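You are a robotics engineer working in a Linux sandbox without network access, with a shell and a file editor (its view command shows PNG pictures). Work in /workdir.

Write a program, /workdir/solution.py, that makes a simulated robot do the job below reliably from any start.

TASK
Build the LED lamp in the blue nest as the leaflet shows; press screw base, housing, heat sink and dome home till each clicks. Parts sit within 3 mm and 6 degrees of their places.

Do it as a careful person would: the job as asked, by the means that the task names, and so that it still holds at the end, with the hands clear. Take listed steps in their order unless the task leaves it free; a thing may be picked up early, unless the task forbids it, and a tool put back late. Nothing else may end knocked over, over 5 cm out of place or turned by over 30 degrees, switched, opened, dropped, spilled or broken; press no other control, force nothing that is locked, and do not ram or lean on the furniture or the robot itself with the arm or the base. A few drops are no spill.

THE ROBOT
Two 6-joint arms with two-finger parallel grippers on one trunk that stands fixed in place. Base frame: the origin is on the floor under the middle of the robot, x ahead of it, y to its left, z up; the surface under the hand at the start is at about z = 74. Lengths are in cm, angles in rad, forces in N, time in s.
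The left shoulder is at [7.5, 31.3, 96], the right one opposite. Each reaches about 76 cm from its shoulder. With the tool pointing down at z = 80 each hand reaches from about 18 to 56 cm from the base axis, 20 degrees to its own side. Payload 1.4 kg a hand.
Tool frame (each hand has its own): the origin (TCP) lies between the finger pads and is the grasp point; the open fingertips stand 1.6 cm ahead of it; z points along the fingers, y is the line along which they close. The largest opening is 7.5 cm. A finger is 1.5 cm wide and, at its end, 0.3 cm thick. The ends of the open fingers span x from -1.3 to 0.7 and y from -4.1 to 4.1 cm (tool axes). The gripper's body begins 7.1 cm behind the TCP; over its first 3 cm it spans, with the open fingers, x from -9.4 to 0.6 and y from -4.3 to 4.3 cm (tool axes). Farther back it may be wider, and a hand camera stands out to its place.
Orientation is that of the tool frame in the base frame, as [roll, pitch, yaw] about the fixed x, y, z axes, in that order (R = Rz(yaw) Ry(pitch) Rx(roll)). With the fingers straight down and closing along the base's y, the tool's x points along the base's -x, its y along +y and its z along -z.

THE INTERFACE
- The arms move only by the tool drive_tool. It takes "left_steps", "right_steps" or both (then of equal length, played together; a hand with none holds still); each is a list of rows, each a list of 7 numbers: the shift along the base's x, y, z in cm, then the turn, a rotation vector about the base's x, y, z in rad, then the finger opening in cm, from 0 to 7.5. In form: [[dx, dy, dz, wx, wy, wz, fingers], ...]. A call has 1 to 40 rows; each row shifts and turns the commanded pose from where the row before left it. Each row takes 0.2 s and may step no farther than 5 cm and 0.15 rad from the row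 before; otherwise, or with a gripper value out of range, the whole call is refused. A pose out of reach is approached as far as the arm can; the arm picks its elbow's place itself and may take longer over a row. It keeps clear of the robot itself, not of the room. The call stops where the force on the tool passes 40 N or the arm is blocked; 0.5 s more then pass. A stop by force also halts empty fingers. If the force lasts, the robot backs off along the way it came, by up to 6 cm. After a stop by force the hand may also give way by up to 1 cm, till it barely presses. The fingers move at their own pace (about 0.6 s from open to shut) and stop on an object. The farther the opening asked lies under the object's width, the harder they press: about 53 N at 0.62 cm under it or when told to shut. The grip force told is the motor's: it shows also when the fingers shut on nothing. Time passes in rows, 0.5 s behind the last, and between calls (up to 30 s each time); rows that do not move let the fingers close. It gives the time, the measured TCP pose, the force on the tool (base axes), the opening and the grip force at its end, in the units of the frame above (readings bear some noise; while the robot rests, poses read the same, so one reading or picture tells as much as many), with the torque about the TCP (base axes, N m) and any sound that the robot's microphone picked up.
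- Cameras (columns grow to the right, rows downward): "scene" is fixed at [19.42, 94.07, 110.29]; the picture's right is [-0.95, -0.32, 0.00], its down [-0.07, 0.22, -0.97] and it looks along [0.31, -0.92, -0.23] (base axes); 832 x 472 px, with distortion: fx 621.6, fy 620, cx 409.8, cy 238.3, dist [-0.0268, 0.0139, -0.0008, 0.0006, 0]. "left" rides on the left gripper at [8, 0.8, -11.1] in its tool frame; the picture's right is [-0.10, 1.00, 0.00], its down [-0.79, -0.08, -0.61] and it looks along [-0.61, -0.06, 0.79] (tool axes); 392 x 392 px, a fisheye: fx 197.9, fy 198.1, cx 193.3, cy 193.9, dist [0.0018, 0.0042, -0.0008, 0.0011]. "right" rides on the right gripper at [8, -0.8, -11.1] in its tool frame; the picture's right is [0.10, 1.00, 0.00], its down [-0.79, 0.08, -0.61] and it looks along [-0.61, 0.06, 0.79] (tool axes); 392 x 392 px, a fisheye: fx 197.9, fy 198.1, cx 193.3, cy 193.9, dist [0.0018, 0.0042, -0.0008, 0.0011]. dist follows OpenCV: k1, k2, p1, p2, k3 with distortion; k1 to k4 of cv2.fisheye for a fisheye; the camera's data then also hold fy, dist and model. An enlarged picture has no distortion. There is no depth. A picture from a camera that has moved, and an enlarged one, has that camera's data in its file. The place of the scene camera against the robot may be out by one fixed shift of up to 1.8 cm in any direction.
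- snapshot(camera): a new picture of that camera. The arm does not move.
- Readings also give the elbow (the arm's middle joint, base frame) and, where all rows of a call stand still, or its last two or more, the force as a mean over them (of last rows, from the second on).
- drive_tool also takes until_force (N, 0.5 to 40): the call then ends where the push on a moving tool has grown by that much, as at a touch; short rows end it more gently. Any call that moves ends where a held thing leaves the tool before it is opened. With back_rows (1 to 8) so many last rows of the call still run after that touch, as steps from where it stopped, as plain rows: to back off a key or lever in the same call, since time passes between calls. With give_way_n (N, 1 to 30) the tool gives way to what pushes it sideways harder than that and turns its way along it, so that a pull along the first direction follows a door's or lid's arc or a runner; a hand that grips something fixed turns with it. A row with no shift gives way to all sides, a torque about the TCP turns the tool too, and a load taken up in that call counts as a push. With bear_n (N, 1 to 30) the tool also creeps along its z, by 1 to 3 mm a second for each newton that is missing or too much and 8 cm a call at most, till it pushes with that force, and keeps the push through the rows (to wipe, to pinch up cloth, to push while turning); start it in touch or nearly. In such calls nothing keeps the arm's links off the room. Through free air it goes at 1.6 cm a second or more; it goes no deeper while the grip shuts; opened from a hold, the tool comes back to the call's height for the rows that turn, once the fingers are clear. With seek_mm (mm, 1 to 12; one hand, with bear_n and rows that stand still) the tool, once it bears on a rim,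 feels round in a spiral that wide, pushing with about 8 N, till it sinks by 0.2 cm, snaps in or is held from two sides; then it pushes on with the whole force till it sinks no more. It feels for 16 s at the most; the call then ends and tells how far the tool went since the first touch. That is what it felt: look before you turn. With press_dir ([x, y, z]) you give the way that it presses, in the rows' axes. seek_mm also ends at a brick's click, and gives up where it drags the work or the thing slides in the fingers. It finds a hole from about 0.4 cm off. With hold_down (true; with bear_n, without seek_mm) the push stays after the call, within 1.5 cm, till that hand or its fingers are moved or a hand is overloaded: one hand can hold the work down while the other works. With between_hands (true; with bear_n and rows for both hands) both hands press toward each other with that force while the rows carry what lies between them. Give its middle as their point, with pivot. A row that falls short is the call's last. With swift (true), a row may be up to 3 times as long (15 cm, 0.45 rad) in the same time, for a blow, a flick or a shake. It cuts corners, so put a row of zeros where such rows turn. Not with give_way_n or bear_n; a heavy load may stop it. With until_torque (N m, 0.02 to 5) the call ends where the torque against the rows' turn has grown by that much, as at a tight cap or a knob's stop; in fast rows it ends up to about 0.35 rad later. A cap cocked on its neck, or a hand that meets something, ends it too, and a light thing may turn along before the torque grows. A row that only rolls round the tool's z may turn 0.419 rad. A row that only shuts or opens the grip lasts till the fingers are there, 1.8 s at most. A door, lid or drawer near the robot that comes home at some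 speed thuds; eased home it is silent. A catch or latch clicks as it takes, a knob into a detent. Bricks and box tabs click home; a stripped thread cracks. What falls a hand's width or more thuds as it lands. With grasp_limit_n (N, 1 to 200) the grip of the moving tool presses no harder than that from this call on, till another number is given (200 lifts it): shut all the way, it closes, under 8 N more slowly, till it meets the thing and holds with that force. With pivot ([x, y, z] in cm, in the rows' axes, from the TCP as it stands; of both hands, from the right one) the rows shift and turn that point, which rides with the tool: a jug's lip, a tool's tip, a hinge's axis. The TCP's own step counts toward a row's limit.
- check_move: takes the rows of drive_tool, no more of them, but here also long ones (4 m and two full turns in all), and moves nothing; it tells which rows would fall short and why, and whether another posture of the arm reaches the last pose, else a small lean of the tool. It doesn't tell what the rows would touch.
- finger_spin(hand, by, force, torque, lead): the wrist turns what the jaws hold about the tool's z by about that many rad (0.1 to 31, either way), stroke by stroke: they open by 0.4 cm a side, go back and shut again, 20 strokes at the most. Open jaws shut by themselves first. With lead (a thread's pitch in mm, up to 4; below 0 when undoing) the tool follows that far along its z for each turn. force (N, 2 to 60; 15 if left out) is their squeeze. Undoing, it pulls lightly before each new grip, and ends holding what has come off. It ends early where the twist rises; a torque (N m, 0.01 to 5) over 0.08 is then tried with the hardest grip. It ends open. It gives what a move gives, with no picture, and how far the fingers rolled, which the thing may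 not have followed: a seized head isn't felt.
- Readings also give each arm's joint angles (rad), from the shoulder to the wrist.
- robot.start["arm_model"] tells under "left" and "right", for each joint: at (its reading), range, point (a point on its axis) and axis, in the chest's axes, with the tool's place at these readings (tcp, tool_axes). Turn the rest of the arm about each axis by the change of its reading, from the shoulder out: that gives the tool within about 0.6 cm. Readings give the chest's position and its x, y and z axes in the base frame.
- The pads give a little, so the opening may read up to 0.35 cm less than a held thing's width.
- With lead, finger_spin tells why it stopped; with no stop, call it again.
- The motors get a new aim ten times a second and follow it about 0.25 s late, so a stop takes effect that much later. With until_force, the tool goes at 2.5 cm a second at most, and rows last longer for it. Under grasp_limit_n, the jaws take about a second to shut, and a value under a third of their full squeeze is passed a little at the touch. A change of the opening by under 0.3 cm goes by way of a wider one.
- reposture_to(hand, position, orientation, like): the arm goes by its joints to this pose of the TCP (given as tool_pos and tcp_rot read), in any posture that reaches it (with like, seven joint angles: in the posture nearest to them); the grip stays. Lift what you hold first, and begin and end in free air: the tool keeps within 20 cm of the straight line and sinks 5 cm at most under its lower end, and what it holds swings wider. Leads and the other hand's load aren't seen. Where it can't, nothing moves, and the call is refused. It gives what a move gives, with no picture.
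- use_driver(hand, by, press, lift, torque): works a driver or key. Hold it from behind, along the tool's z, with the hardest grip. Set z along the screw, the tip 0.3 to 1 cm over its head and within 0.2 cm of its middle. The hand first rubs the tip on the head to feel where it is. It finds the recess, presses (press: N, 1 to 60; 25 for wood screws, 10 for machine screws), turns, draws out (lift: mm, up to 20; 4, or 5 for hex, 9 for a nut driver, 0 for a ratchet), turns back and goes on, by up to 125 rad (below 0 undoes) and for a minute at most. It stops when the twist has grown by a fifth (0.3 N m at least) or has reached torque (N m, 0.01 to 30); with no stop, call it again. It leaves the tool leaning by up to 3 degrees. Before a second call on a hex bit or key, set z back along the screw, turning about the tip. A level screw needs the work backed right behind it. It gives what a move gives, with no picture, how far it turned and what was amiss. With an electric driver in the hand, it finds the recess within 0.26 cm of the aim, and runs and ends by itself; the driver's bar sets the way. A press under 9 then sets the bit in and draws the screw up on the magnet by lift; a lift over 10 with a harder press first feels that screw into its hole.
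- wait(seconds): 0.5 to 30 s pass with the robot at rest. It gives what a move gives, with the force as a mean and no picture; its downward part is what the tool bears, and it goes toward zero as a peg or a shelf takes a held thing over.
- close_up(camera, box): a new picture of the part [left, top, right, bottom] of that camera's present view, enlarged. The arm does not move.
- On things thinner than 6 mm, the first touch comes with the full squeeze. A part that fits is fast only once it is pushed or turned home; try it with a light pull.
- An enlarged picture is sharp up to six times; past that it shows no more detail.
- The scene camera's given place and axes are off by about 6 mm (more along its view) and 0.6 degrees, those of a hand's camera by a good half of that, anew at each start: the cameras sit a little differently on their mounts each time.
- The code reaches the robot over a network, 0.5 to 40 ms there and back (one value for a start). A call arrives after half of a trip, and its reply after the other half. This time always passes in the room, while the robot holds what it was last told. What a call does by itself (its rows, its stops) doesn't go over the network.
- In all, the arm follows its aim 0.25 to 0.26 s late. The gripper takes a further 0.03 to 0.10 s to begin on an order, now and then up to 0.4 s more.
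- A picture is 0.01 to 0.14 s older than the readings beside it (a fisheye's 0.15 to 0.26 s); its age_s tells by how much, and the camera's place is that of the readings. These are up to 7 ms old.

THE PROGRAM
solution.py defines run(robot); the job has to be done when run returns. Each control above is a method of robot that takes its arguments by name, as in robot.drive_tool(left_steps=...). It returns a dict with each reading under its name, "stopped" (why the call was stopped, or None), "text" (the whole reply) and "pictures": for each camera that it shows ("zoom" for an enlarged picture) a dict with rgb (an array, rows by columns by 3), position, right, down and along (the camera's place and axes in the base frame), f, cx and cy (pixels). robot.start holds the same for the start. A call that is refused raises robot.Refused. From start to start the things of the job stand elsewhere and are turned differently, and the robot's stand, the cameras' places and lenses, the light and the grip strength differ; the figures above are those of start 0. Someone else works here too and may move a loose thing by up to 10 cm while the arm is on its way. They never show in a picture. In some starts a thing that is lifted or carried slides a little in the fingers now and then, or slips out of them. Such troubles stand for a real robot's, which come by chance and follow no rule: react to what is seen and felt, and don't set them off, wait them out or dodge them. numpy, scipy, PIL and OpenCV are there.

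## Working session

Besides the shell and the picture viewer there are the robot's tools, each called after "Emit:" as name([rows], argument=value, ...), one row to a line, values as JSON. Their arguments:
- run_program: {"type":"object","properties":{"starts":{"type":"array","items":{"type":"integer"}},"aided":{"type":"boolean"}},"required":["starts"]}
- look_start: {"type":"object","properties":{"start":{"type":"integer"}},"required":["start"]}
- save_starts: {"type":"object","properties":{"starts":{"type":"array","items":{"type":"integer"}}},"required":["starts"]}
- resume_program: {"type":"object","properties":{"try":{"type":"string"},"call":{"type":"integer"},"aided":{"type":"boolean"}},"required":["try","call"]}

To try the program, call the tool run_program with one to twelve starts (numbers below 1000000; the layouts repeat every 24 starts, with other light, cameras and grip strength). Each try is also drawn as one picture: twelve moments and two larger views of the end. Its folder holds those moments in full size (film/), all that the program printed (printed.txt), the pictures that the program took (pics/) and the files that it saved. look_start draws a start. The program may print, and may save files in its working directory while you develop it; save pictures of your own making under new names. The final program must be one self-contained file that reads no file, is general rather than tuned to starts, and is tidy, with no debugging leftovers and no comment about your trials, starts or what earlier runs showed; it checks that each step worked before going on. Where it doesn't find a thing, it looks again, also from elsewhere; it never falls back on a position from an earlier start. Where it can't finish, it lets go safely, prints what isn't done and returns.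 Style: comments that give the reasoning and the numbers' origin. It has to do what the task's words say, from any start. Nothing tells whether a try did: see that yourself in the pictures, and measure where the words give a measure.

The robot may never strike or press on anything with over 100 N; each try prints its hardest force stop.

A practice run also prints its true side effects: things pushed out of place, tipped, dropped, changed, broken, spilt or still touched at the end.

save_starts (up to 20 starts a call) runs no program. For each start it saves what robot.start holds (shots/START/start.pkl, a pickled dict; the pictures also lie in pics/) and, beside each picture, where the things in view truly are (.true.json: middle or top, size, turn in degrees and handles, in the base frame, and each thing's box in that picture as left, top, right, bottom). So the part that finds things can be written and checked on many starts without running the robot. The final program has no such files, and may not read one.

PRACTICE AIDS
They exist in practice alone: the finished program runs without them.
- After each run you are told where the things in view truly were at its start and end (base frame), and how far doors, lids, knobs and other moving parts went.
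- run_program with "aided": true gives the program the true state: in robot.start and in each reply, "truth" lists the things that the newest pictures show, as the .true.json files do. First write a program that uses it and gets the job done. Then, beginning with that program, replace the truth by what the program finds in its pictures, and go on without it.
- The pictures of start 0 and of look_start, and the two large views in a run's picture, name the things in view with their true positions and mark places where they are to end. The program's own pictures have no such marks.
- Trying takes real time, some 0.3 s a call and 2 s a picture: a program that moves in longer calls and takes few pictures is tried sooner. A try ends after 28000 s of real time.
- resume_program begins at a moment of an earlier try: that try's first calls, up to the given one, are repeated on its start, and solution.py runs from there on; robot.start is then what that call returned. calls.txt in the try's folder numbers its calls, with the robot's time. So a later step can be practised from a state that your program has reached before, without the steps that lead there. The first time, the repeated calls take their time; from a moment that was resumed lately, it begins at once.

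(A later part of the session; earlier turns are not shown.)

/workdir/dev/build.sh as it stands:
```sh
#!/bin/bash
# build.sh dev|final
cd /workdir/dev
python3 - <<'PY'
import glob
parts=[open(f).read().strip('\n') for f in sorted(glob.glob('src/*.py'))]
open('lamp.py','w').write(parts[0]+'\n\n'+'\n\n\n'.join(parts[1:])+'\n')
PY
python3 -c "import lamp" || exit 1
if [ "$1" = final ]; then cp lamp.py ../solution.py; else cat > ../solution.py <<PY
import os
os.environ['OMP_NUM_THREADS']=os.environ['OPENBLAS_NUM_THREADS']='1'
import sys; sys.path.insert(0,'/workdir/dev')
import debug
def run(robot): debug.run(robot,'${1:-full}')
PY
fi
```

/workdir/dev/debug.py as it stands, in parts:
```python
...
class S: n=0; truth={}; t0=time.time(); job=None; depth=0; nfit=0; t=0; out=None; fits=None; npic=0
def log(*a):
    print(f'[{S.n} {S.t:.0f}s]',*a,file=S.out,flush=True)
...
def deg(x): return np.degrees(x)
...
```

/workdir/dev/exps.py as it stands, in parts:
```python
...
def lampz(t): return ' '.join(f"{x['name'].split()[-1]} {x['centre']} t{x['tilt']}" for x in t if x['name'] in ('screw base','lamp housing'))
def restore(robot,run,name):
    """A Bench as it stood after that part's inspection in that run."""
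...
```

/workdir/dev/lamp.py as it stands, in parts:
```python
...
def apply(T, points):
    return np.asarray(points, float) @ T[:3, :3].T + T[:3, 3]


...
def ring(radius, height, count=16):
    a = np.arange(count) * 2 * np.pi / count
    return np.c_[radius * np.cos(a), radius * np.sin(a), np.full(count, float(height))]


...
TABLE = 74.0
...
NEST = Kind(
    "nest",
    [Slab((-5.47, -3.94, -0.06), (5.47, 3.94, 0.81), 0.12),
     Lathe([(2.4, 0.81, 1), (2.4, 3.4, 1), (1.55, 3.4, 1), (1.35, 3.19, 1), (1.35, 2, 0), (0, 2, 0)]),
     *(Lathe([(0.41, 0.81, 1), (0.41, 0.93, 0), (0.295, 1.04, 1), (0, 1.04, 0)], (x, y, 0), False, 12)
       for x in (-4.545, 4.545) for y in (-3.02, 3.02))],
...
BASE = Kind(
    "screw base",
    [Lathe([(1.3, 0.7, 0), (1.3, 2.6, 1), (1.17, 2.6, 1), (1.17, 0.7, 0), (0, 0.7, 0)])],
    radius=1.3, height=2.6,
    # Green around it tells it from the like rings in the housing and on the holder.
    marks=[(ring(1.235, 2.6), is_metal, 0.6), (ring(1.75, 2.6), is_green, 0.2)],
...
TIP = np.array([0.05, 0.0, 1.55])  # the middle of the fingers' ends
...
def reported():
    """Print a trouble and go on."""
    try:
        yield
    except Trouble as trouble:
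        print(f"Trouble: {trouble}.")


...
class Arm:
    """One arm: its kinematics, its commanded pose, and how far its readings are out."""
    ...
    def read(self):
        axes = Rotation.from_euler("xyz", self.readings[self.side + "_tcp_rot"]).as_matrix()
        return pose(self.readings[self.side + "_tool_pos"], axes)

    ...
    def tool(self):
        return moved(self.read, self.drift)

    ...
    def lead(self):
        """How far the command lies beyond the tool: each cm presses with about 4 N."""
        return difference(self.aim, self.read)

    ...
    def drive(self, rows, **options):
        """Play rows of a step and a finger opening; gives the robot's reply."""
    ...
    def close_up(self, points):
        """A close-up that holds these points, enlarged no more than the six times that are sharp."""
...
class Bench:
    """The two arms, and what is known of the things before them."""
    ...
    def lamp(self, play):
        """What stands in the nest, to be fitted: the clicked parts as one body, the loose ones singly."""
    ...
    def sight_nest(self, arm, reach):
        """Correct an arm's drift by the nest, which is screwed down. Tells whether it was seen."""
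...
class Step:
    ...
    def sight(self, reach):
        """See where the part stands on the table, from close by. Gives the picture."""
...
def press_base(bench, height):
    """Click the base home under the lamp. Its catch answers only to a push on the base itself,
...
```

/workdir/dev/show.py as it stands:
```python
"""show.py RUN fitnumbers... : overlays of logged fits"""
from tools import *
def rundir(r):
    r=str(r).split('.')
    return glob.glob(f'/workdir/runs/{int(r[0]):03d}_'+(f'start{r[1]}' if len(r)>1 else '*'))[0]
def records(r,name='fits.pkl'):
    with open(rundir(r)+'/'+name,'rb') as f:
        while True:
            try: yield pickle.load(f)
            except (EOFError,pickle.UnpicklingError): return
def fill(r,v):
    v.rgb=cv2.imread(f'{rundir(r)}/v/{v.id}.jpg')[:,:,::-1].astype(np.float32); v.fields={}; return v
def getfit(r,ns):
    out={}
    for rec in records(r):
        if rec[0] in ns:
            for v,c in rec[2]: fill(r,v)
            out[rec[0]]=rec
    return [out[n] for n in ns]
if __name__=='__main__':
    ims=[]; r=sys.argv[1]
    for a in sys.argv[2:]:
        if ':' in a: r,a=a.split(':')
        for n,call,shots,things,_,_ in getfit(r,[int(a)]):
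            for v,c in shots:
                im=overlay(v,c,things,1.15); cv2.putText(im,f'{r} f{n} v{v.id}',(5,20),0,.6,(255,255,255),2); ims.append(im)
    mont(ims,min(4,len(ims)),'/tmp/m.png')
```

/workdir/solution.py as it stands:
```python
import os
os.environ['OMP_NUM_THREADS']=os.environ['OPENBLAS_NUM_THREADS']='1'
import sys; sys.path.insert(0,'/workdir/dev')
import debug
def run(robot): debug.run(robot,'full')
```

View /workdir/runs/031_start124/film.png

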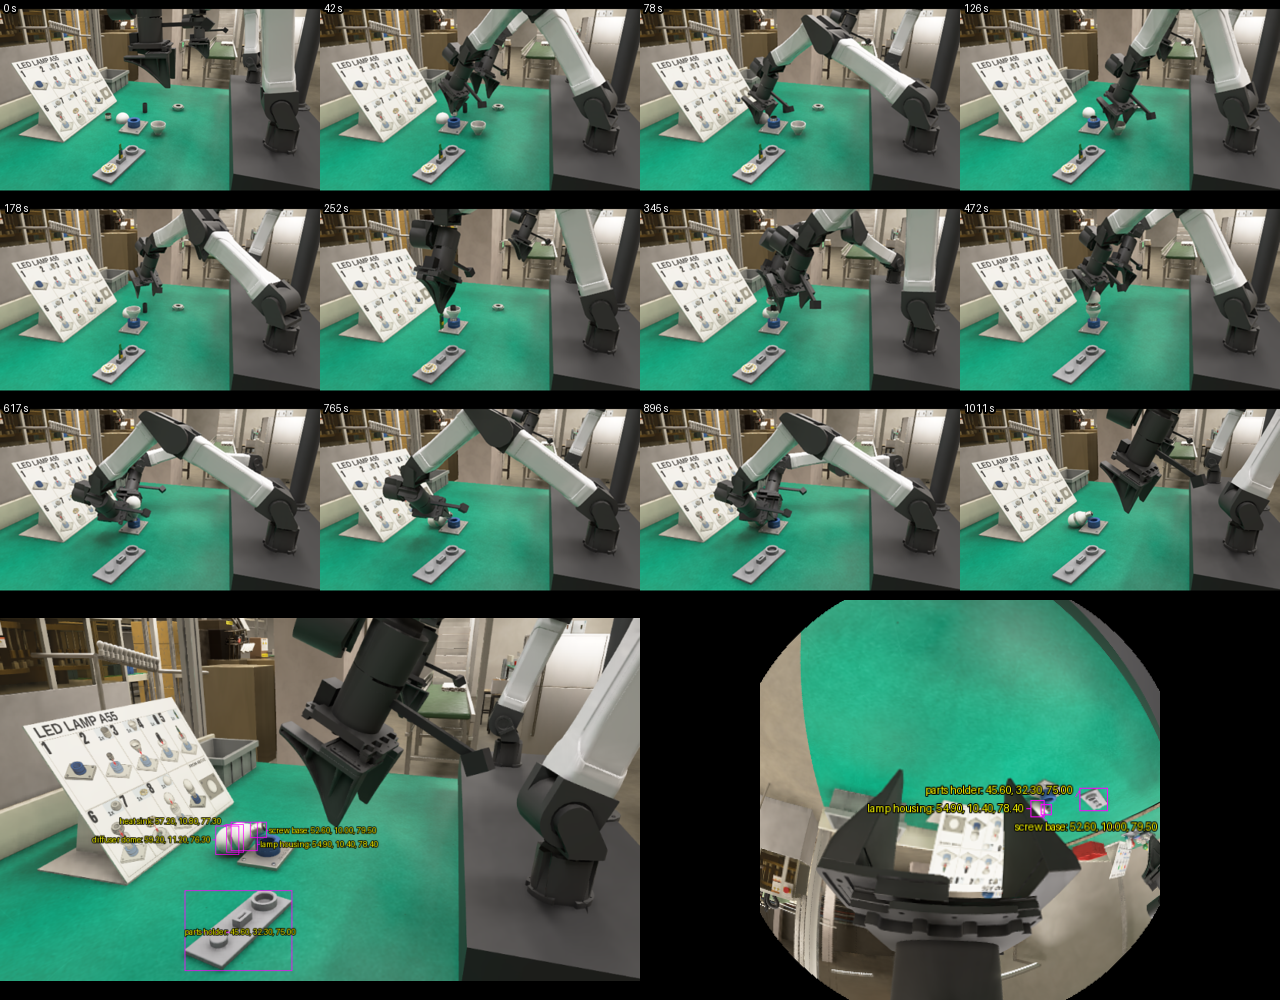

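```bash
cd /workdir/dev && grep -A75 "PRESS 4.15" ../runs/031_start124/log.txt | sed -E 's/\[ /[/g; s/ +/ /g; s/,//g; s/\.0\b//g; s/([^0-9])0\./\1./g' | cut -c1-170 | sed -n 15,45p; sed -n '538,557p' ../runs/031_start124/calls.txt | cut -c1-260; cat atcall.py | head -30
```

```text
[653 684s] sight_nest left True [.39 -.66 .57] [-2.22 5.70 -.70] f308 .94
[654 689s] go right [-.10 .45 -.18] [.24 .98 .44] [51.45 .23 91.83]
[655 690s] go right [.00 .21 -.04] [.33 .36 .38] [51.35 .47 88.21]
[656 690s] sight_nest right True [-.46 -2.30 -.45] [-2.25 2.66 -3.88] f309 .80
[658 696s] go right [.09 .17 -.33] [-.19 .34 .01] [51.29 4.37 82.31]
[659 696s] sight_nest right True [-.20 -2.41 -.57] [-2.47 2.46 -4.10] f310 .89
[661 698s] sight_nest right True [-.10 -2.43 -.67] [-2.49 2.41 -3.92] f311 .80
[663 699s] sight_nest right True [-.03 -2.37 -.78] [-2.07 1.61 -4.01] f312 .91
[665 701s] sight_nest right True [-.06 -2.39 -.78] [-2.01 1.60 -3.99] f313 .89
[667 702s] sight_nest right True [-.12 -2.43 -.82] [-2.05 1.59 -4.07] f314 .90
[669 703s] sight_nest right True [-.14 -2.43 -.83] [-2.01 1.56 -4.02] f315 .89
[671 704s] sight_nest right True [-.16 -2.45 -.90] [-2.10 1.59 -4.01] f316 .89
[673 705s] sight_nest right True [-.14 -2.43 -.88] [-2.08 1.66 -4.06] f317 .88
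[698 731s] go left [.21 .01 .25] [-.29 -.33 -.34] [50.33 14.22 79.20]
[699 734s] go left [.33 .00 .32] [-.40 -.45 -.23] [50.21 19.23 86.13]
[701 738s] go right [.43 .03 .48] [.47 -.39 .16] [50.63 5.64 80.43]
[702 740s] go right [.36 -.07 .70] [.65 -.49 .23] [50.70 .74 87.21]
[703 742s] PRESSED 4.15 no
[703 742s] PRESS 4.05
[704 744s] go left [.26 -.04 .36] [-.11 -.17 -.01] [50.00 19.33 89.57]
[705 747s] go left [.03 -.12 -.09] [.06 .22 -.12] [29.58 33.78 95.52]
[706 749s] go right [.15 .02 .34] [.00 -.06 -.06] [50.67 .72 91.04]
[707 754s] go right [.10 -.05 -.08] [-.33 .11 -.01] [30.04 -30.52 96.96]
[708 758s] go left [.08 -.30 -.32] [-.59 .70 -.20] [50.46 19.53 90.25]
[709 759s] go left [-.04 -.21 -.56] [-.59 .70 -.20] [50.58 19.44 87.01]
[710 759s] sight_nest left True [.93 -.85 .76] [-2.81 5.61 -.49] f318 .87
[712 765s] go left [-.08 -.23 -.61] [.42 .57 -.50] [50.07 15.65 81.37]
[713 765s] sight_nest left True [.65 -.73 .70] [-2.51 5.49 -.47] f319 .94
[715 767s] sight_nest left True [.58 -.68 .64] [-2.42 5.51 -.56] f320 .95
[717 768s] sight_nest left True [.47 -.64 .64] [-2.29 5.60 -.57] f321 .93
[719 770s] sight_nest left True [.42 -.63 .53] [-2.22 5.69 -.66] f322 .92
538 539.7 s drive_tool
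539 540.0 s close_up
540 540.8 s drive_tool
541 541.8 s drive_tool
542 543.0 s drive_tool
543 544.0 s drive_tool
544 545.0 s drive_tool
545 546.1 s drive_tool
546 547.1 s drive_tool
547 548.1 s drive_tool
548 549.1 s drive_tool
549 550.1 s drive_tool
550 551.0 s drive_tool
551 552.3 s drive_tool
552 554.5 s drive_tool
553 556.7 s drive_tool
554 558.7 s drive_tool
555 560.9 s drive_tool
556 563.0 s drive_tool
557 565.0 s drive_tool
"""atcall.py run.start:call ... : overlays of the last fit made at or before that call"""
from show import *
ims=[]
for a in sys.argv[1:]:
    if ':' in a: r,a=a.split(':')
    rec=[x for x in records(r) if x[1]<=int(a)][-1]
    for v,c in rec[2]:
        im=overlay(fill(r,v),c,rec[3],1.15); cv2.putText(im,f'{r} c{rec[1]} f{rec[0]} v{v.id}',(5,20),0,.6,(255,0,255),2); ims.append(im)
mont(ims,min(4,len(ims)),'/tmp/m.png')
```

```bash
cd /workdir/dev && OMP_NUM_THREADS=1 python3 atcall.py 31.124:523 539 584 600 602 612 653 673
```

```text
(no output)
```

View /tmp/m.png

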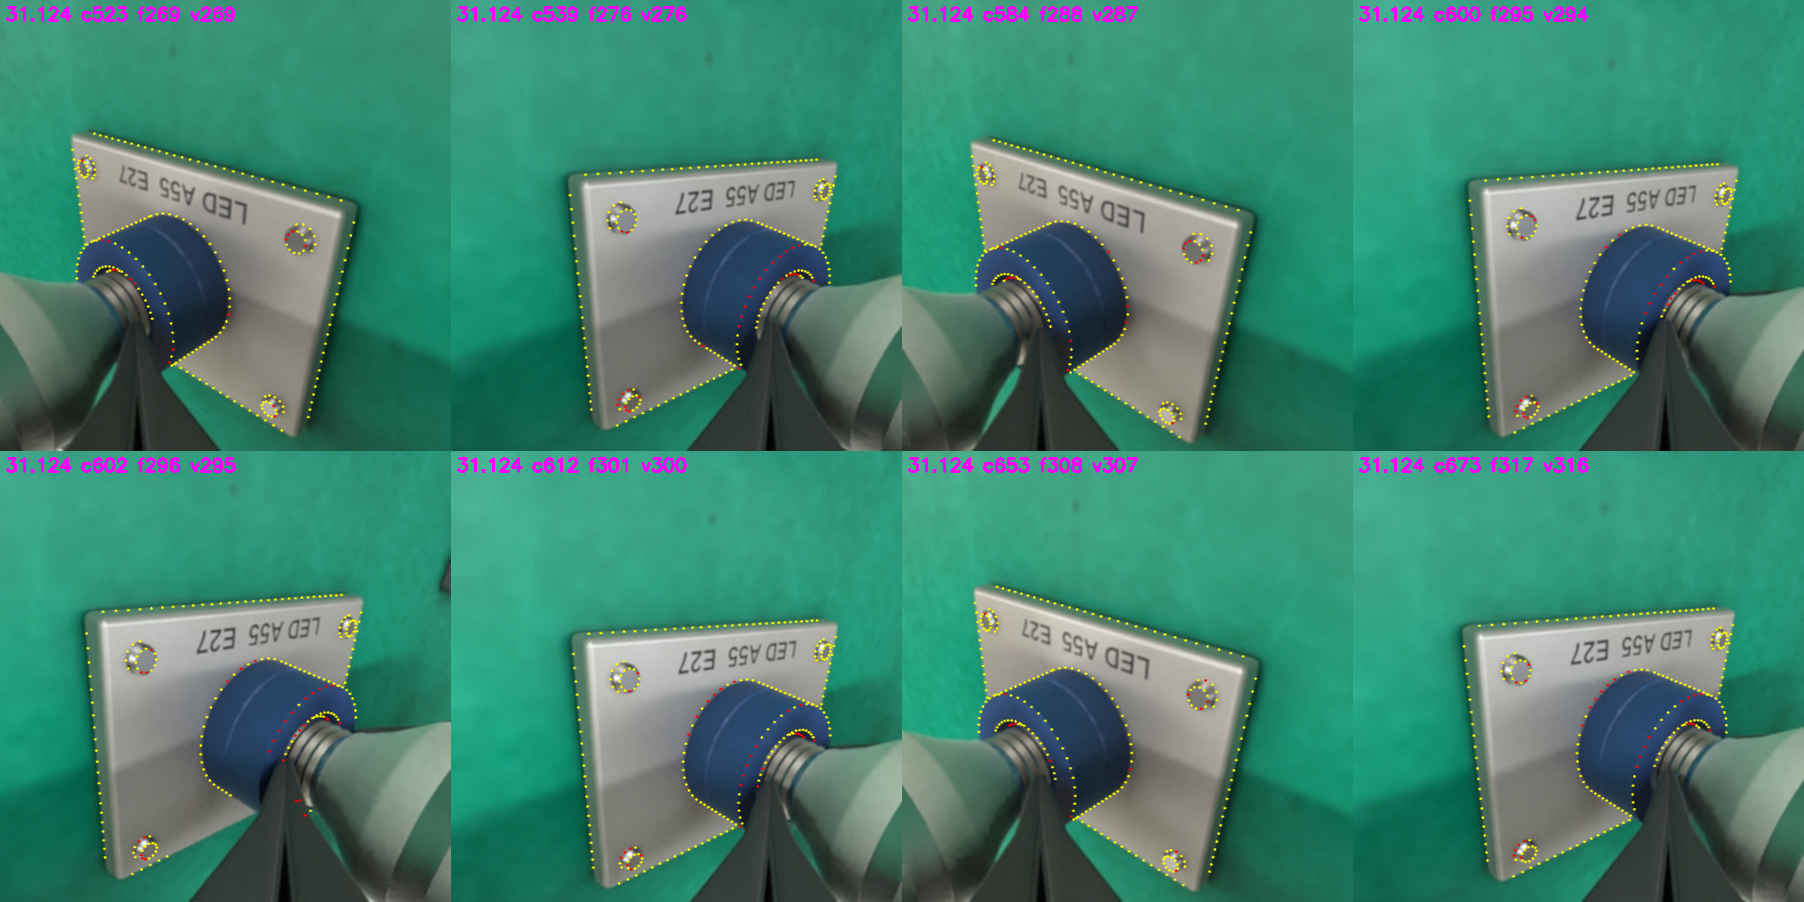

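```bash
cd /workdir/dev && grep -n "^def " exps.py; sed -n '/^def restore/,/^def [a-qs-z]/p' exps.py | head -50; ls ../runs | tail -30 | tr '\n' ' '; ls ../runs/031_start124/pics | tail -3; ls ../runs/031_start124/film
```

```text
2:def lampz(t): return ' '.join(f"{x['name'].split()[-1]} {x['centre']} t{x['tilt']}" for x in t if x['name'] in ('screw base','lamp housing'))
3:def restore(robot,run,name):
16:def press(P):
def restore(robot,run,name):
    """A Bench as it stood after that part's inspection in that run."""
    now=dict(robot.start)
    robot.start=pickle.load(open(f'/workdir/runs/{run}/start.pkl','rb')); job=Bench(robot); job.arms[0].readings.update(now)
    with open(f'/workdir/runs/{run}/state.pkl','rb') as f:
        while True:
            n,part,where,arms,caught=pickle.load(f)
            if part==name: break
    kinds={k.name:k for k in (*PARTS,NEST,HOLDER)}
    job.where.update({kinds[k]:v for k,v in where.items()}); job.caught={kinds[k] for k in caught}
    for a,s in zip(job.arms,arms): a.mount,a.drift,a.aim,a.fingers,a.drift_at_nest=s
    job.done=list(PARTS[:PARTS.index(kinds[name])+1])
    return job
def press(P):
027_start80 027_start81 027_start82 027_start83 028_start78 029_start78 030_start100 030_start101 030_start102 030_start103 030_start104 030_start105 030_start106 030_start107 030_start96 030_start97 030_start98 030_start99 031_start120 031_start121 031_start122 031_start123 031_start124 031_start125 031_start126 031_start127 031_start128 031_start129 031_start130 031_start131 925_zoom.png
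927_zoom.json
927_zoom.png
00_0s.png
01_42s.png
02_78s.png
03_126s.png
04_178s.png
05_252s.png
06_345s.png
07_472s.png
08_617s.png
09_765s.png
10_896s.png
11_1011s.png
```

```bash
cd /workdir/dev && sed -n '16,60p' exps.py; cat >> exps.py <<'PY'
def watch(job):
    """log the true tip places after each drive near the lamp"""
    nest=job.where[NEST][:3,3]; drive=Arm.drive; sight=Bench.sight_nest.__wrapped__
    def d(a,rows,**k):
        r=drive(a,rows,**k)
        if a.tool[2,3]<TABLE+9 and a.opening<1:
            dr=a.drift.copy(); dn=a.drift_at_nest.copy(); t0=apply(a.tool,TIP)-nest
            ok=sight(job,a,1.0); t1=apply(a.tool,TIP)-nest; a.drift,a.drift_at_nest=dr,dn
            log('W',a.side[0],np.sum(rows,axis=0)[:3],'thought',t0,'seen',t1,ok,'lead',a.lead[:3],deg(a.lead[3:]),'F',a.readings[a.side+'_contact_force'],lampz(S.truth.values()))
        return r
    Arm.drive=d
def press2(P):
    job=restore(P,'031_start124','diffuser dome'); watch(job)
    for height in (4.05, 3.9, 4.15):
        if BASE not in job.caught:
            with reported(): lamp.press_base(job,height)
PY
./build.sh press2
```

```text
def press(P):
    run=open('/workdir/dev/which').read().strip()
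    b=restore(P,run,'diffuser dome'); n=b.where[NEST][:3,3]
    def after(r,a,*x):
        if all(np.linalg.norm(q.tool[:3,3]-n)<7 for q in b.arms):
            log('ST',a.side[0],*[f"{apply(q.tool,(0.05,0,1.55))-n} {q.lead[:3]} {np.array(q.readings[q.side+'_contact_force']).round(0).tolist()} |" for q in b.arms],S.truth['lamp housing']['yaw'],S.truth['lamp housing']['tilt'])
            S.k=getattr(S,'k',0)+1
            if False:
                vs=[q.close_up(n+np.vstack([ring(3,3),ring(3,6)])) for q in b.arms]; log('PIC',*[v.id for v in vs])
    wrap(Arm,'step',after)
    lamp.press_base(b,4.05)
```

Emit:
resume_program(try="031_start124", call=500, aided=true)

```text
start 124: the program ran to its end; ended at 562 s after 74 calls; force stops 0; side effects: none; picture: runs/032_start124/film.png
truly, at the start (base frame, cm): driver sleeve middle [52.2, -5.6, 76.2], turned -127.0 degrees; driver board middle [45.6, 32.3, 77.7], turned -101.0 degrees; diode board middle [46.6, 37.4, 76.3], turned -101.0 degrees; screw base middle [64.2, 6.4, 75.3], turned -175.0 degrees; lamp housing middle [40.6, 12.1, 76.1], turned 91.0 degrees; heat sink middle [38.6, -13.6, 75.0], turned 59.0 degrees; diffuser dome middle [57.7, 6.1, 75.9], turned 18.0 degrees; parts holder middle [45.6, 32.3, 75.0], turned -101.0 degrees
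truly, at the end (base frame, cm): driver sleeve middle [51.0, 10.0, 81.0], turned -88.0 degrees; driver board middle [51.0, 10.0, 81.7], turned 92.0 degrees; diode board middle [51.0, 10.0, 84.1], turned -88.0 degrees; screw base middle [51.0, 10.0, 77.3], turned -174.0 degrees; lamp housing middle [51.0, 10.0, 79.9], turned 96.0 degrees; heat sink middle [51.0, 10.0, 82.5], turned 74.0 degrees; diffuser dome middle [51.0, 10.0, 84.8], turned 16.0 degrees; parts holder middle [45.6, 32.3, 75.0], turned -101.0 degrees; leaflet middle [79.6, 7.1, 87.3], turned -88.0 degrees
real 67s cpu 4s done 7
```

```bash
cd /workdir/dev && grep -E "\] (W|REPLY|PRESS)" ../runs/032_start124/log.txt | sed -E 's/ [0-9]+s\]/]/; s/\[ /[/g; s/ +/ /g; s/,//g; s/\.0\b//g; s/([^0-9])0\./\1./g; s/housing.*//' | cut -c1-220
```

```text
[0] PRESS 4.05
[10] W l [-1.06 -3.82 -7.15] thought [.12 5.17 7.05] seen [-.19 5.25 6.89] True lead [-.10 -.16 -.55] [-.22 .53 -.29] F [.8 0 .8] base [51 9.9 77.3] t0 
[13] W l [.18 -1.84 -1.97] thought [-.08 3.52 4.71] seen [-.08 3.52 4.71] False lead [-.05 -.28 -.34] [-.11 .29 -.24] F [-1.5 -.1 1.5] base [51 9.9 77.3] t0 
[17] W l [.07 -.95 -.36] thought [-.08 2.38 4.52] seen [-.12 2.48 4.47] True lead [-.10 -.08 -.52] [-.01 .52 -.22] F [-2.2 -.2 0] base [51 9.9 77.3] t0 
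[20] W l [.07 -.51 -.24] thought [-.09 2.02 4.10] seen [-.14 2.05 4.06] True lead [-.07 -.13 -.40] [-.14 .02 -.33] F [1.6 .9 -.7] base [51 9.9 77.3] t0 
[23] W l [.08 -.27 -.08] thought [-.10 1.82 3.90] seen [-.11 1.77 3.94] True lead [-.04 -.17 -.32] [-.12 .61 .12] F [-3.7 1.2 .3] base [51 9.9 77.3] t0 
[30] W r [-.11 4.23 -5.57] thought [-.08 -5.37 6.90] seen [.23 -5.50 6.87] True lead [.09 .38 -.39] [-.23 .00 .19] F [-3.6 -1.4 1.3] base [51 9.9 77.3] t0 
[33] W r [-.20 1.99 -1.87] thought [.25 -3.27 5.10] seen [.38 -3.30 5.01] True lead [-.13 .16 -.50] [-.15 .50 .22] F [-13.8 -4.8 2.1] base [51 9.9 77.3] t0 
[36] W r [-.52 .70 -1.14] thought [-.05 -2.60 3.90] seen [-.07 -2.52 3.78] True lead [-.25 .16 -.52] [-.21 .73 .15] F [7.5 2.3 -.7] base [51 9.9 77.3] t0 
[39] W r [-.03 .50 .46] thought [-.21 -2.10 3.90] seen [-.18 -2.12 3.96] True lead [-.15 .24 -.19] [-.02 .28 .22] F [-11 -5.3 1.1] base [51 9.9 77.3] t0 
[42] W r [.17 .26 .10] thought [.05 -1.88 4.14] seen [-.14 -1.96 3.90] True lead [-.19 .26 -.28] [-.25 .28 .28] F [11.7 4.8 -2.4] base [51 9.9 77.3] t0 
[45] W r [.12 .25 .11] thought [-.26 -1.78 3.66] seen [-.02 -1.78 4.01] True lead [.04 .32 .07] [.03 -.37 .33] F [-12.3 -7 2.2] base [51 9.9 77.3] t0 
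[48] W l [.04 -.20 .00] thought [-.12 1.63 3.95] seen [-.12 1.65 3.93] True lead [.01 -.23 -.33] [-.12 .49 .12] F [-2.6 .4 -.5] base [51 9.9 77.3] t0 
[50] W r [.00 .20 -.09] thought [.28 -1.43 4.51] seen [.09 -1.55 4.10] True lead [-.23 .19 -.50] [-.44 .45 .31] F [12.5 4.3 -2.4] base [51 10 77.3] t0 
[52] W l [.06 .00 .00] thought [-.00 1.58 3.96] seen [-.02 1.60 3.90] True lead [-.05 -.18 -.34] [-.12 .61 .12] F [-3.1 .9 -.2] base [51 10 77.3] t0 
[54] W r [-.14 .00 -.25] thought [-.04 -1.54 3.83] seen [-.14 -1.55 3.57] True lead [-.06 .29 -.07] [-.22 -.16 .38] F [6.2 2.5 .6] base [51 10 77.3] t0 
[56] W l [.00 -.20 -.14] thought [-.03 1.47 3.87] seen [-.04 1.53 3.85] True lead [-.02 -.27 -.39] [-.12 .44 .12] F [-3.7 .4 1.1] base [51 10 77.3] t0 
[58] W r [.02 .20 .00] thought [.07 -1.47 3.94] seen [-.02 -1.56 3.71] True lead [-.14 .42 -.19] [.10 .09 .56] F [5.2 1.5 -1.3] base [51 10 77.3] t2 
[59] REPLY drive_tool None ['heard: snap'] ['heard']
[60] W l [.01 -.20 .00] thought [.02 1.45 3.89] seen [.01 1.53 3.79] True lead [-.06 -.44 -.41] [-.29 .32 -.30] F [9 3 -.7] base [51 10 77.3] t0 
[62] W r [-.03 .20 .00] thought [.10 -1.49 3.84] seen [-.00 -1.54 3.71] True lead [-.21 .64 -.09] [.29 -.12 .68] F [-13.7 -7.2 2.6] base [51 10 77.3] t0 
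[64] W l [.00 .31 .20] thought [.03 1.52 3.85] seen [-.02 1.55 3.77] True lead [-.07 -.20 -.17] [-.29 .20 -.30] F [0 .4 -.3] base [51 10 77.3] t0 
[66] W r [.05 -.47 .03] thought [.07 -1.55 3.80] seen [-.10 -1.57 3.57] True lead [-.14 .23 -.02] [.18 -.19 .56] F [4 .9 .1] base [51 10 77.3] t0 
[68] W l [.02 2.69 1.32] thought [-.29 4.08 4.63] seen [-.23 3.81 4.64] True lead [.27 -.07 .36] [-.58 -.66 .11] F [-3 -.3 -1.3] base [51 10 77.3] t0 
[72] W r [.08 -2.68 1.21] thought [-.29 -4.15 4.48] seen [-.64 -3.80 4.41] True lead [.28 .14 .50] [.68 -.61 -.02] F [-10.8 -2.9 1] base [51 10 77.3] t0 
[74] PRESSED 4.05 []
```

```bash
cd /workdir/dev && cat >> exps.py <<'PY'
def peek(P):
    job=restore(P,'031_start124','diffuser dome'); nest=job.where[NEST][:3,3]; ims=[]
    job.arms[0].drift=np.r_[.35,-.8,.55,np.radians([-2.2,5.6,-.8])]; job.arms[1].drift=np.r_[-.15,-2.43,-.88,np.radians([-2,1.6,-4])]
    for a in job.arms:
        ok=job.sight_nest(a,1.5)
        log('W',a.side,ok,apply(a.tool,TIP)-nest,a.readings[a.side+'_contact_force'],lampz(S.truth.values()))
        ims.append(cv2.resize(a.close_up(nest+np.vstack([ring(3,2),ring(3,8)])).rgb.astype(np.uint8),(400,400)))
    cv2.imwrite('peek.png',np.vstack(ims)[:,:,::-1])
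PY
./build.sh peek
```

```text
(no output)
```

Emit:
resume_program(try="031_start124", call=554, aided=true)

```text
start 124: the program ran to its end; ended at 559 s after 4 calls; force stops 0; side effects: none; picture: runs/033_start124/film.png
truly, at the start (base frame, cm): driver sleeve middle [52.2, -5.6, 76.2], turned -127.0 degrees; driver board middle [45.6, 32.3, 77.7], turned -101.0 degrees; diode board middle [46.6, 37.4, 76.3], turned -101.0 degrees; screw base middle [64.2, 6.4, 75.3], turned -175.0 degrees; lamp housing middle [40.6, 12.1, 76.1], turned 91.0 degrees; heat sink middle [38.6, -13.6, 75.0], turned 59.0 degrees; diffuser dome middle [57.7, 6.1, 75.9], turned 18.0 degrees; parts holder middle [45.6, 32.3, 75.0], turned -101.0 degrees
truly, at the end (base frame, cm): screw base middle [51.0, 10.0, 77.3], turned -176.0 degrees; lamp housing middle [51.0, 10.0, 79.9], turned 94.0 degrees; heat sink middle [51.0, 10.0, 82.5], turned 73.0 degrees; diffuser dome middle [51.0, 10.0, 84.8], turned 14.0 degrees; parts holder middle [45.6, 32.3, 75.0], turned -101.0 degrees; leaflet middle [79.6, 7.1, 87.3], turned -88.0 degrees
real 3s cpu 0s done 7
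```

Emit:
resume_program(try="031_start124", call=626, aided=true)

```text
start 124: the program ran to its end; ended at 640 s after 4 calls; force stops 0; side effects: led cap is still touched; picture: runs/034_start124/film.png
truly, at the start (base frame, cm): driver sleeve middle [52.2, -5.6, 76.2], turned -127.0 degrees; driver board middle [45.6, 32.3, 77.7], turned -101.0 degrees; diode board middle [46.6, 37.4, 76.3], turned -101.0 degrees; screw base middle [64.2, 6.4, 75.3], turned -175.0 degrees; lamp housing middle [40.6, 12.1, 76.1], turned 91.0 degrees; heat sink middle [38.6, -13.6, 75.0], turned 59.0 degrees; diffuser dome middle [57.7, 6.1, 75.9], turned 18.0 degrees; parts holder middle [45.6, 32.3, 75.0], turned -101.0 degrees
truly, at the end (base frame, cm): screw base middle [51.1, 10.1, 77.4], turned -178.0 degrees; lamp housing middle [51.1, 10.2, 80.0], turned 92.0 degrees; heat sink middle [51.2, 10.4, 82.6], turned 71.0 degrees; diffuser dome middle [51.3, 10.5, 85.0], turned 12.0 degrees; parts holder middle [45.6, 32.3, 75.0], turned -101.0 degrees; leaflet middle [79.6, 7.1, 87.3], turned -88.0 degrees
real 3s cpu 0s done 7
```

Emit:
resume_program(try="031_start124", call=685, aided=true)

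```text
start 124: the program ran to its end; ended at 718 s after 4 calls; force stops 0; side effects: none; picture: runs/035_start124/film.png
truly, at the start (base frame, cm): driver sleeve middle [52.2, -5.6, 76.2], turned -127.0 degrees; driver board middle [45.6, 32.3, 77.7], turned -101.0 degrees; diode board middle [46.6, 37.4, 76.3], turned -101.0 degrees; screw base middle [64.2, 6.4, 75.3], turned -175.0 degrees; lamp housing middle [40.6, 12.1, 76.1], turned 91.0 degrees; heat sink middle [38.6, -13.6, 75.0], turned 59.0 degrees; diffuser dome middle [57.7, 6.1, 75.9], turned 18.0 degrees; parts holder middle [45.6, 32.3, 75.0], turned -101.0 degrees
truly, at the end (base frame, cm): screw base middle [52.5, 10.7, 79.5], turned -14.0 degrees; lamp housing middle [54.8, 10.8, 78.4], turned 90.0 degrees; heat sink middle [57.2, 11.0, 77.3], turned 100.0 degrees; diffuser dome middle [59.3, 11.1, 76.3], turned 147.0 degrees; parts holder middle [45.6, 32.3, 75.0], turned -101.0 degrees; leaflet middle [79.6, 7.1, 87.3], turned -88.0 degrees
real 3s cpu 0s done 7
```

Emit:
resume_program(try="031_start124", call=695, aided=true)

```text
start 124: the program ran to its end; ended at 727 s after 4 calls; force stops 0; side effects: none; picture: runs/036_start124/film.png
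truly, at the start (base frame, cm): driver sleeve middle [52.2, -5.6, 76.2], turned -127.0 degrees; driver board middle [45.6, 32.3, 77.7], turned -101.0 degrees; diode board middle [46.6, 37.4, 76.3], turned -101.0 degrees; screw base middle [64.2, 6.4, 75.3], turned -175.0 degrees; lamp housing middle [40.6, 12.1, 76.1], turned 91.0 degrees; heat sink middle [38.6, -13.6, 75.0], turned 59.0 degrees; diffuser dome middle [57.7, 6.1, 75.9], turned 18.0 degrees; parts holder middle [45.6, 32.3, 75.0], turned -101.0 degrees
truly, at the end (base frame, cm): screw base middle [52.5, 10.7, 79.5], turned -14.0 degrees; lamp housing middle [54.8, 10.8, 78.4], turned 90.0 degrees; heat sink middle [57.2, 11.0, 77.3], turned 100.0 degrees; diffuser dome middle [59.3, 11.1, 76.3], turned 147.0 degrees; parts holder middle [45.6, 32.3, 75.0], turned -101.0 degrees; leaflet middle [79.6, 7.1, 87.3], turned -88.0 degrees
real 3s cpu 0s done 7
```

Emit:
resume_program(try="031_start124", call=700, aided=true)

```text
start 124: the program ran to its end; ended at 736 s after 4 calls; force stops 0; side effects: none; picture: runs/037_start124/film.png
truly, at the start (base frame, cm): driver sleeve middle [52.2, -5.6, 76.2], turned -127.0 degrees; driver board middle [45.6, 32.3, 77.7], turned -101.0 degrees; diode board middle [46.6, 37.4, 76.3], turned -101.0 degrees; screw base middle [64.2, 6.4, 75.3], turned -175.0 degrees; lamp housing middle [40.6, 12.1, 76.1], turned 91.0 degrees; heat sink middle [38.6, -13.6, 75.0], turned 59.0 degrees; diffuser dome middle [57.7, 6.1, 75.9], turned 18.0 degrees; parts holder middle [45.6, 32.3, 75.0], turned -101.0 degrees
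truly, at the end (base frame, cm): screw base middle [52.5, 10.7, 79.5], turned -14.0 degrees; lamp housing middle [54.8, 10.8, 78.4], turned 90.0 degrees; heat sink middle [57.2, 11.0, 77.3], turned 100.0 degrees; diffuser dome middle [59.3, 11.1, 76.3], turned 147.0 degrees; parts holder middle [45.6, 32.3, 75.0], turned -101.0 degrees; leaflet middle [79.6, 7.1, 87.3], turned -88.0 degrees
real 3s cpu 0s done 7
```

Emit:
resume_program(try="031_start124", call=677, aided=true)

```text
start 124: the program ran to its end; ended at 710 s after 4 calls; force stops 0; side effects: led housing is still touched; picture: runs/038_start124/film.png
truly, at the start (base frame, cm): driver sleeve middle [52.2, -5.6, 76.2], turned -127.0 degrees; driver board middle [45.6, 32.3, 77.7], turned -101.0 degrees; diode board middle [46.6, 37.4, 76.3], turned -101.0 degrees; screw base middle [64.2, 6.4, 75.3], turned -175.0 degrees; lamp housing middle [40.6, 12.1, 76.1], turned 91.0 degrees; heat sink middle [38.6, -13.6, 75.0], turned 59.0 degrees; diffuser dome middle [57.7, 6.1, 75.9], turned 18.0 degrees; parts holder middle [45.6, 32.3, 75.0], turned -101.0 degrees
truly, at the end (base frame, cm): screw base middle [51.0, 10.0, 77.4], turned -166.0 degrees; lamp housing middle [51.9, 10.4, 79.8], turned 105.0 degrees; heat sink middle [52.8, 10.8, 82.2], turned 85.0 degrees; diffuser dome middle [53.6, 11.1, 84.4], turned 24.0 degrees; parts holder middle [45.6, 32.3, 75.0], turned -101.0 degrees; leaflet middle [79.6, 7.1, 87.3], turned -88.0 degrees
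real 4s cpu 0s done 7
```

Emit:
resume_program(try="031_start124", call=681, aided=true)

```text
start 124: the program ran to its end; ended at 714 s after 4 calls; force stops 0; side effects: none; picture: runs/039_start124/film.png
truly, at the start (base frame, cm): driver sleeve middle [52.2, -5.6, 76.2], turned -127.0 degrees; driver board middle [45.6, 32.3, 77.7], turned -101.0 degrees; diode board middle [46.6, 37.4, 76.3], turned -101.0 degrees; screw base middle [64.2, 6.4, 75.3], turned -175.0 degrees; lamp housing middle [40.6, 12.1, 76.1], turned 91.0 degrees; heat sink middle [38.6, -13.6, 75.0], turned 59.0 degrees; diffuser dome middle [57.7, 6.1, 75.9], turned 18.0 degrees; parts holder middle [45.6, 32.3, 75.0], turned -101.0 degrees
truly, at the end (base frame, cm): screw base middle [52.5, 10.7, 79.5], turned -14.0 degrees; lamp housing middle [54.8, 10.8, 78.4], turned 90.0 degrees; heat sink middle [57.2, 11.0, 77.3], turned 100.0 degrees; diffuser dome middle [59.3, 11.1, 76.3], turned 147.0 degrees; parts holder middle [45.6, 32.3, 75.0], turned -101.0 degrees; leaflet middle [79.6, 7.1, 87.3], turned -88.0 degrees
real 3s cpu 0s done 7
```

Emit:
resume_program(try="031_start124", call=683, aided=true)

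```text
start 124: the program ran to its end; ended at 716 s after 4 calls; force stops 0; side effects: none; picture: runs/040_start124/film.png
truly, at the start (base frame, cm): driver sleeve middle [52.2, -5.6, 76.2], turned -127.0 degrees; driver board middle [45.6, 32.3, 77.7], turned -101.0 degrees; diode board middle [46.6, 37.4, 76.3], turned -101.0 degrees; screw base middle [64.2, 6.4, 75.3], turned -175.0 degrees; lamp housing middle [40.6, 12.1, 76.1], turned 91.0 degrees; heat sink middle [38.6, -13.6, 75.0], turned 59.0 degrees; diffuser dome middle [57.7, 6.1, 75.9], turned 18.0 degrees; parts holder middle [45.6, 32.3, 75.0], turned -101.0 degrees
truly, at the end (base frame, cm): screw base middle [52.5, 10.7, 79.5], turned -14.0 degrees; lamp housing middle [54.8, 10.8, 78.4], turned 90.0 degrees; heat sink middle [57.2, 11.0, 77.3], turned 100.0 degrees; diffuser dome middle [59.3, 11.1, 76.3], turned 147.0 degrees; parts holder middle [45.6, 32.3, 75.0], turned -101.0 degrees; leaflet middle [79.6, 7.1, 87.3], turned -88.0 degrees
real 3s cpu 0s done 7
```

```bash
cd /workdir/runs && for r in 33 34 38 39 40 35; do grep -h "\] W" 0${r}_start124/log.txt | sed "s/^/$r /"; done; python3 -c "
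import cv2,numpy as np
cv2.imwrite('/tmp/m.png',np.hstack([cv2.resize(cv2.imread(f'0{r}_start124/peek.png'),(320,640)) for r in (33,34,38,39,40,35)]))"
```

```text
33 [1 559s] W left True [ 0.26  8.80 11.86] [1.8, 0.3, -1.9] base [51.0, 10.0, 77.3] t0 housing [51.0, 10.0, 79.9] t0
33 [3 559s] W right True [-0.45 -1.62  3.67] [-3.1, -1.1, 0.0] base [51.0, 10.0, 77.3] t0 housing [51.0, 10.0, 79.9] t0
34 [1 640s] W left True [0.17 1.62 3.62] [0.7, 1.6, -0.1] base [51.1, 10.1, 77.4] t4 housing [51.1, 10.2, 80.0] t4
34 [3 640s] W right True [ 0.30 -1.47  3.78] [-4.5, -4.6, 0.8] base [51.1, 10.1, 77.4] t4 housing [51.1, 10.2, 80.0] t4
38 [1 709s] W left True [-0.02  1.60  4.04] [-1.1, 0.8, -0.9] base [51.0, 9.9, 77.4] t22 housing [51.9, 10.4, 79.8] t22
38 [3 709s] W right True [ 0.06 -1.49  4.34] [-1.6, -1.7, 0.5] base [51.0, 10.0, 77.4] t23 housing [51.9, 10.4, 79.8] t23
39 [1 713s] W left True [0.08 1.57 3.79] [-1.3, 0.6, -0.7] base [52.5, 10.7, 79.5] t115 housing [54.8, 10.8, 78.4] t115
39 [3 713s] W right True [ 0.08 -1.41  4.28] [-3.1, -2.2, 0.4] base [52.5, 10.7, 79.5] t115 housing [54.8, 10.8, 78.4] t115
40 [1 715s] W left True [0.05 1.47 3.80] [-0.1, 0.6, -0.9] base [52.5, 10.7, 79.5] t115 housing [54.8, 10.8, 78.4] t115
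40 [3 715s] W right True [ 0.09 -1.39  4.24] [1.9, -0.1, 0.4] base [52.5, 10.7, 79.5] t115 housing [54.8, 10.8, 78.4] t115
35 [1 717s] W left True [-0.06  1.48  3.70] [-0.1, 0.5, -1.1] base [52.5, 10.7, 79.5] t115 housing [54.8, 10.8, 78.4] t115
35 [3 717s] W right True [ 0.08 -1.38  4.13] [-1.1, -1.5, 0.7] base [52.5, 10.7, 79.5] t115 housing [54.8, 10.8, 78.4] t115
```

View /tmp/m.png

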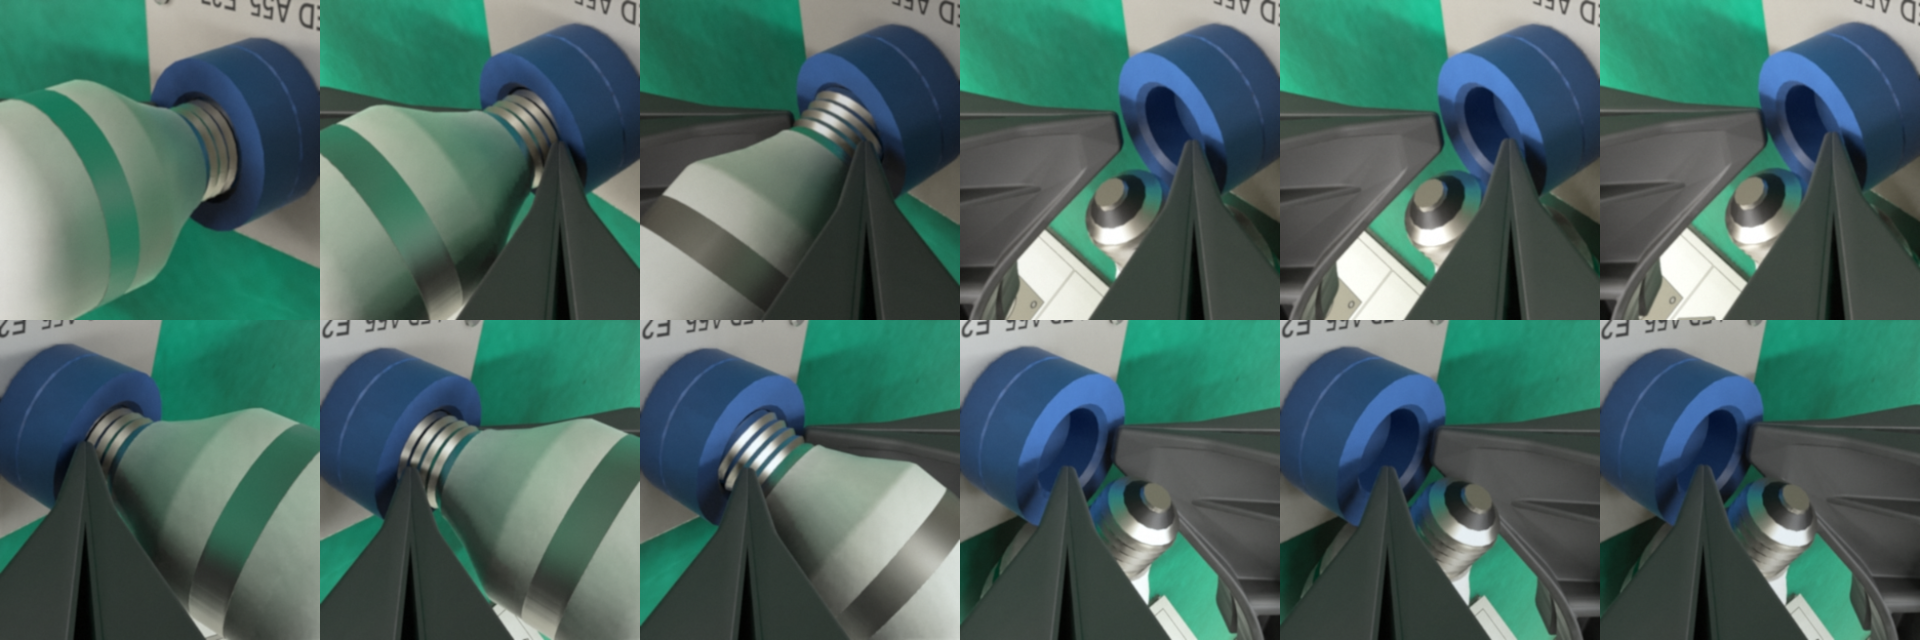

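```bash
cd /workdir/dev && cat >> exps.py <<'PY'
def out(P):
    job=restore(P,'031_start124','diffuser dome'); nest=job.where[NEST][:3,3]
    a=job.arms[1]; a.drift=np.r_[-.17,-2.47,-.91,np.radians([-1.81,1.29,-4.06])]; a.aim=a.read; a.fingers=0
    log('W0',apply(a.tool,TIP)-nest,a.read[:3,3])
    watch(job)
    d=np.array([51.1,5.72,80.93])-a.read[:3,3]-(0.1,.15,0)
    for k in range(6): a.drive([np.r_[d/6,0,0,0,0]])
    for k in range(8):
        r=P.wait(seconds=0.5); log('W wait',r['right_tool_pos'],r['right_contact_force'],r['right_joint angles'])
PY
./build.sh out
```

```text
(no output)
```

Emit:
resume_program(try="031_start124", call=554, aided=true)

```text
start 124: the program ran to its end; ended at 573 s after 20 calls; force stops 0; side effects: none; picture: runs/041_start124/film.png
truly, at the start (base frame, cm): driver sleeve middle [52.2, -5.6, 76.2], turned -127.0 degrees; driver board middle [45.6, 32.3, 77.7], turned -101.0 degrees; diode board middle [46.6, 37.4, 76.3], turned -101.0 degrees; screw base middle [64.2, 6.4, 75.3], turned -175.0 degrees; lamp housing middle [40.6, 12.1, 76.1], turned 91.0 degrees; heat sink middle [38.6, -13.6, 75.0], turned 59.0 degrees; diffuser dome middle [57.7, 6.1, 75.9], turned 18.0 degrees; parts holder middle [45.6, 32.3, 75.0], turned -101.0 degrees
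truly, at the end (base frame, cm): driver sleeve middle [51.0, 10.0, 81.0], turned -89.0 degrees; driver board middle [51.0, 10.0, 81.7], turned 90.0 degrees; diode board middle [51.0, 10.0, 84.1], turned -90.0 degrees; screw base middle [51.0, 10.0, 77.3], turned -176.0 degrees; lamp housing middle [51.0, 10.0, 79.9], turned 94.0 degrees; heat sink middle [51.0, 10.0, 82.5], turned 73.0 degrees; diffuser dome middle [51.0, 10.0, 84.8], turned 14.0 degrees; parts holder middle [45.6, 32.3, 75.0], turned -101.0 degrees; leaflet middle [79.6, 7.1, 87.3], turned -88.0 degrees
real 15s cpu 1s done 7
```

```bash
cd /workdir/dev && cat > w.sh <<'SH'
#!/bin/bash
grep -E "\] (W|REPLY|PRESS|TROUBLE)|Error" $(ls -d ../runs/*| tail -1)/log.txt | sed -E 's/ [0-9]+s\]/]/; s/\[ /[/g; s/ +/ /g; s/,//g; s/\.0\b//g; s/([^0-9])0\./\1./g; s/ housing \[.*//' | cut -c1-220
SH
chmod +x w.sh; ./w.sh
```

```text
[0] W0 [.15 -1.36 3.67] [51.25 8.36 79.61]
[2] W r [-.04 -.46 .22] thought [-.62 -1.92 2.82] seen [-.34 -1.56 3.76] True lead [.69 .07 1.05] [.98 -1.83 -.06] F [10.3 4.2 -2.8] base [51 10 77.3] t0
[4] W r [-.04 -.46 .22] thought [-.42 -2.08 4.01] seen [-.78 -1.82 3.99] True lead [.47 -.22 .10] [.23 -.79 -.40] F [8.2 3.6 -1] base [51 10 77.3] t0
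[6] W r [-.04 -.46 .22] thought [-.50 -2.60 3.83] seen [-.81 -2.31 3.80] True lead [.51 -.17 .49] [.47 -.94 -.29] F [6.1 2.2 -.8] base [51 10 77.3] t0
[8] W r [-.04 -.46 .22] thought [-.48 -3.07 4.08] seen [-.77 -2.75 4.09] True lead [.44 -.16 .46] [.46 -.89 -.28] F [5.1 2 -.2] base [51 10 77.3] t0
[10] W r [-.04 -.46 .22] thought [-.56 -3.46 4.26] seen [-.81 -3.11 4.28] True lead [.48 -.23 .50] [.46 -.77 -.28] F [5.3 1.6 -.7] base [51 10 77.3] t0
[12] W r [-.04 -.46 .22] thought [-.57 -3.92 4.64] seen [-.83 -3.57 4.70] True lead [.45 -.24 .34] [.46 -.77 -.28] F [4.5 1.6 -.9] base [51 10 77.3] t0
[13] W wait [50.54 5.81 80.58] [3.8 1.4 -1] [.44 1.302 0 .702 .738 .78 .538]
[14] W wait [50.54 5.81 80.58] [3.6 1.5 -.2] [.44 1.302 0 .702 .738 .78 .538]
[15] W wait [50.54 5.81 80.58] [3.2 1.1 -.9] [.44 1.302 0 .702 .738 .78 .538]
[16] W wait [50.54 5.8 80.58] [3.1 .6 -.9] [.44 1.302 0 .702 .738 .78 .538]
[17] W wait [50.55 5.8 80.58] [4 1.8 -.3] [.44 1.302 0 .702 .738 .78 .538]
[18] W wait [50.55 5.8 80.58] [3.5 1.1 -1.1] [.44 1.302 0 .703 .738 .78 .538]
[19] W wait [50.55 5.8 80.59] [2.9 .5 .3] [.44 1.302 0 .703 .738 .78 .538]
[20] W wait [50.55 5.8 80.59] [3 2.2 -.6] [.44 1.302 0 .703 .738 .78 .538]
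```

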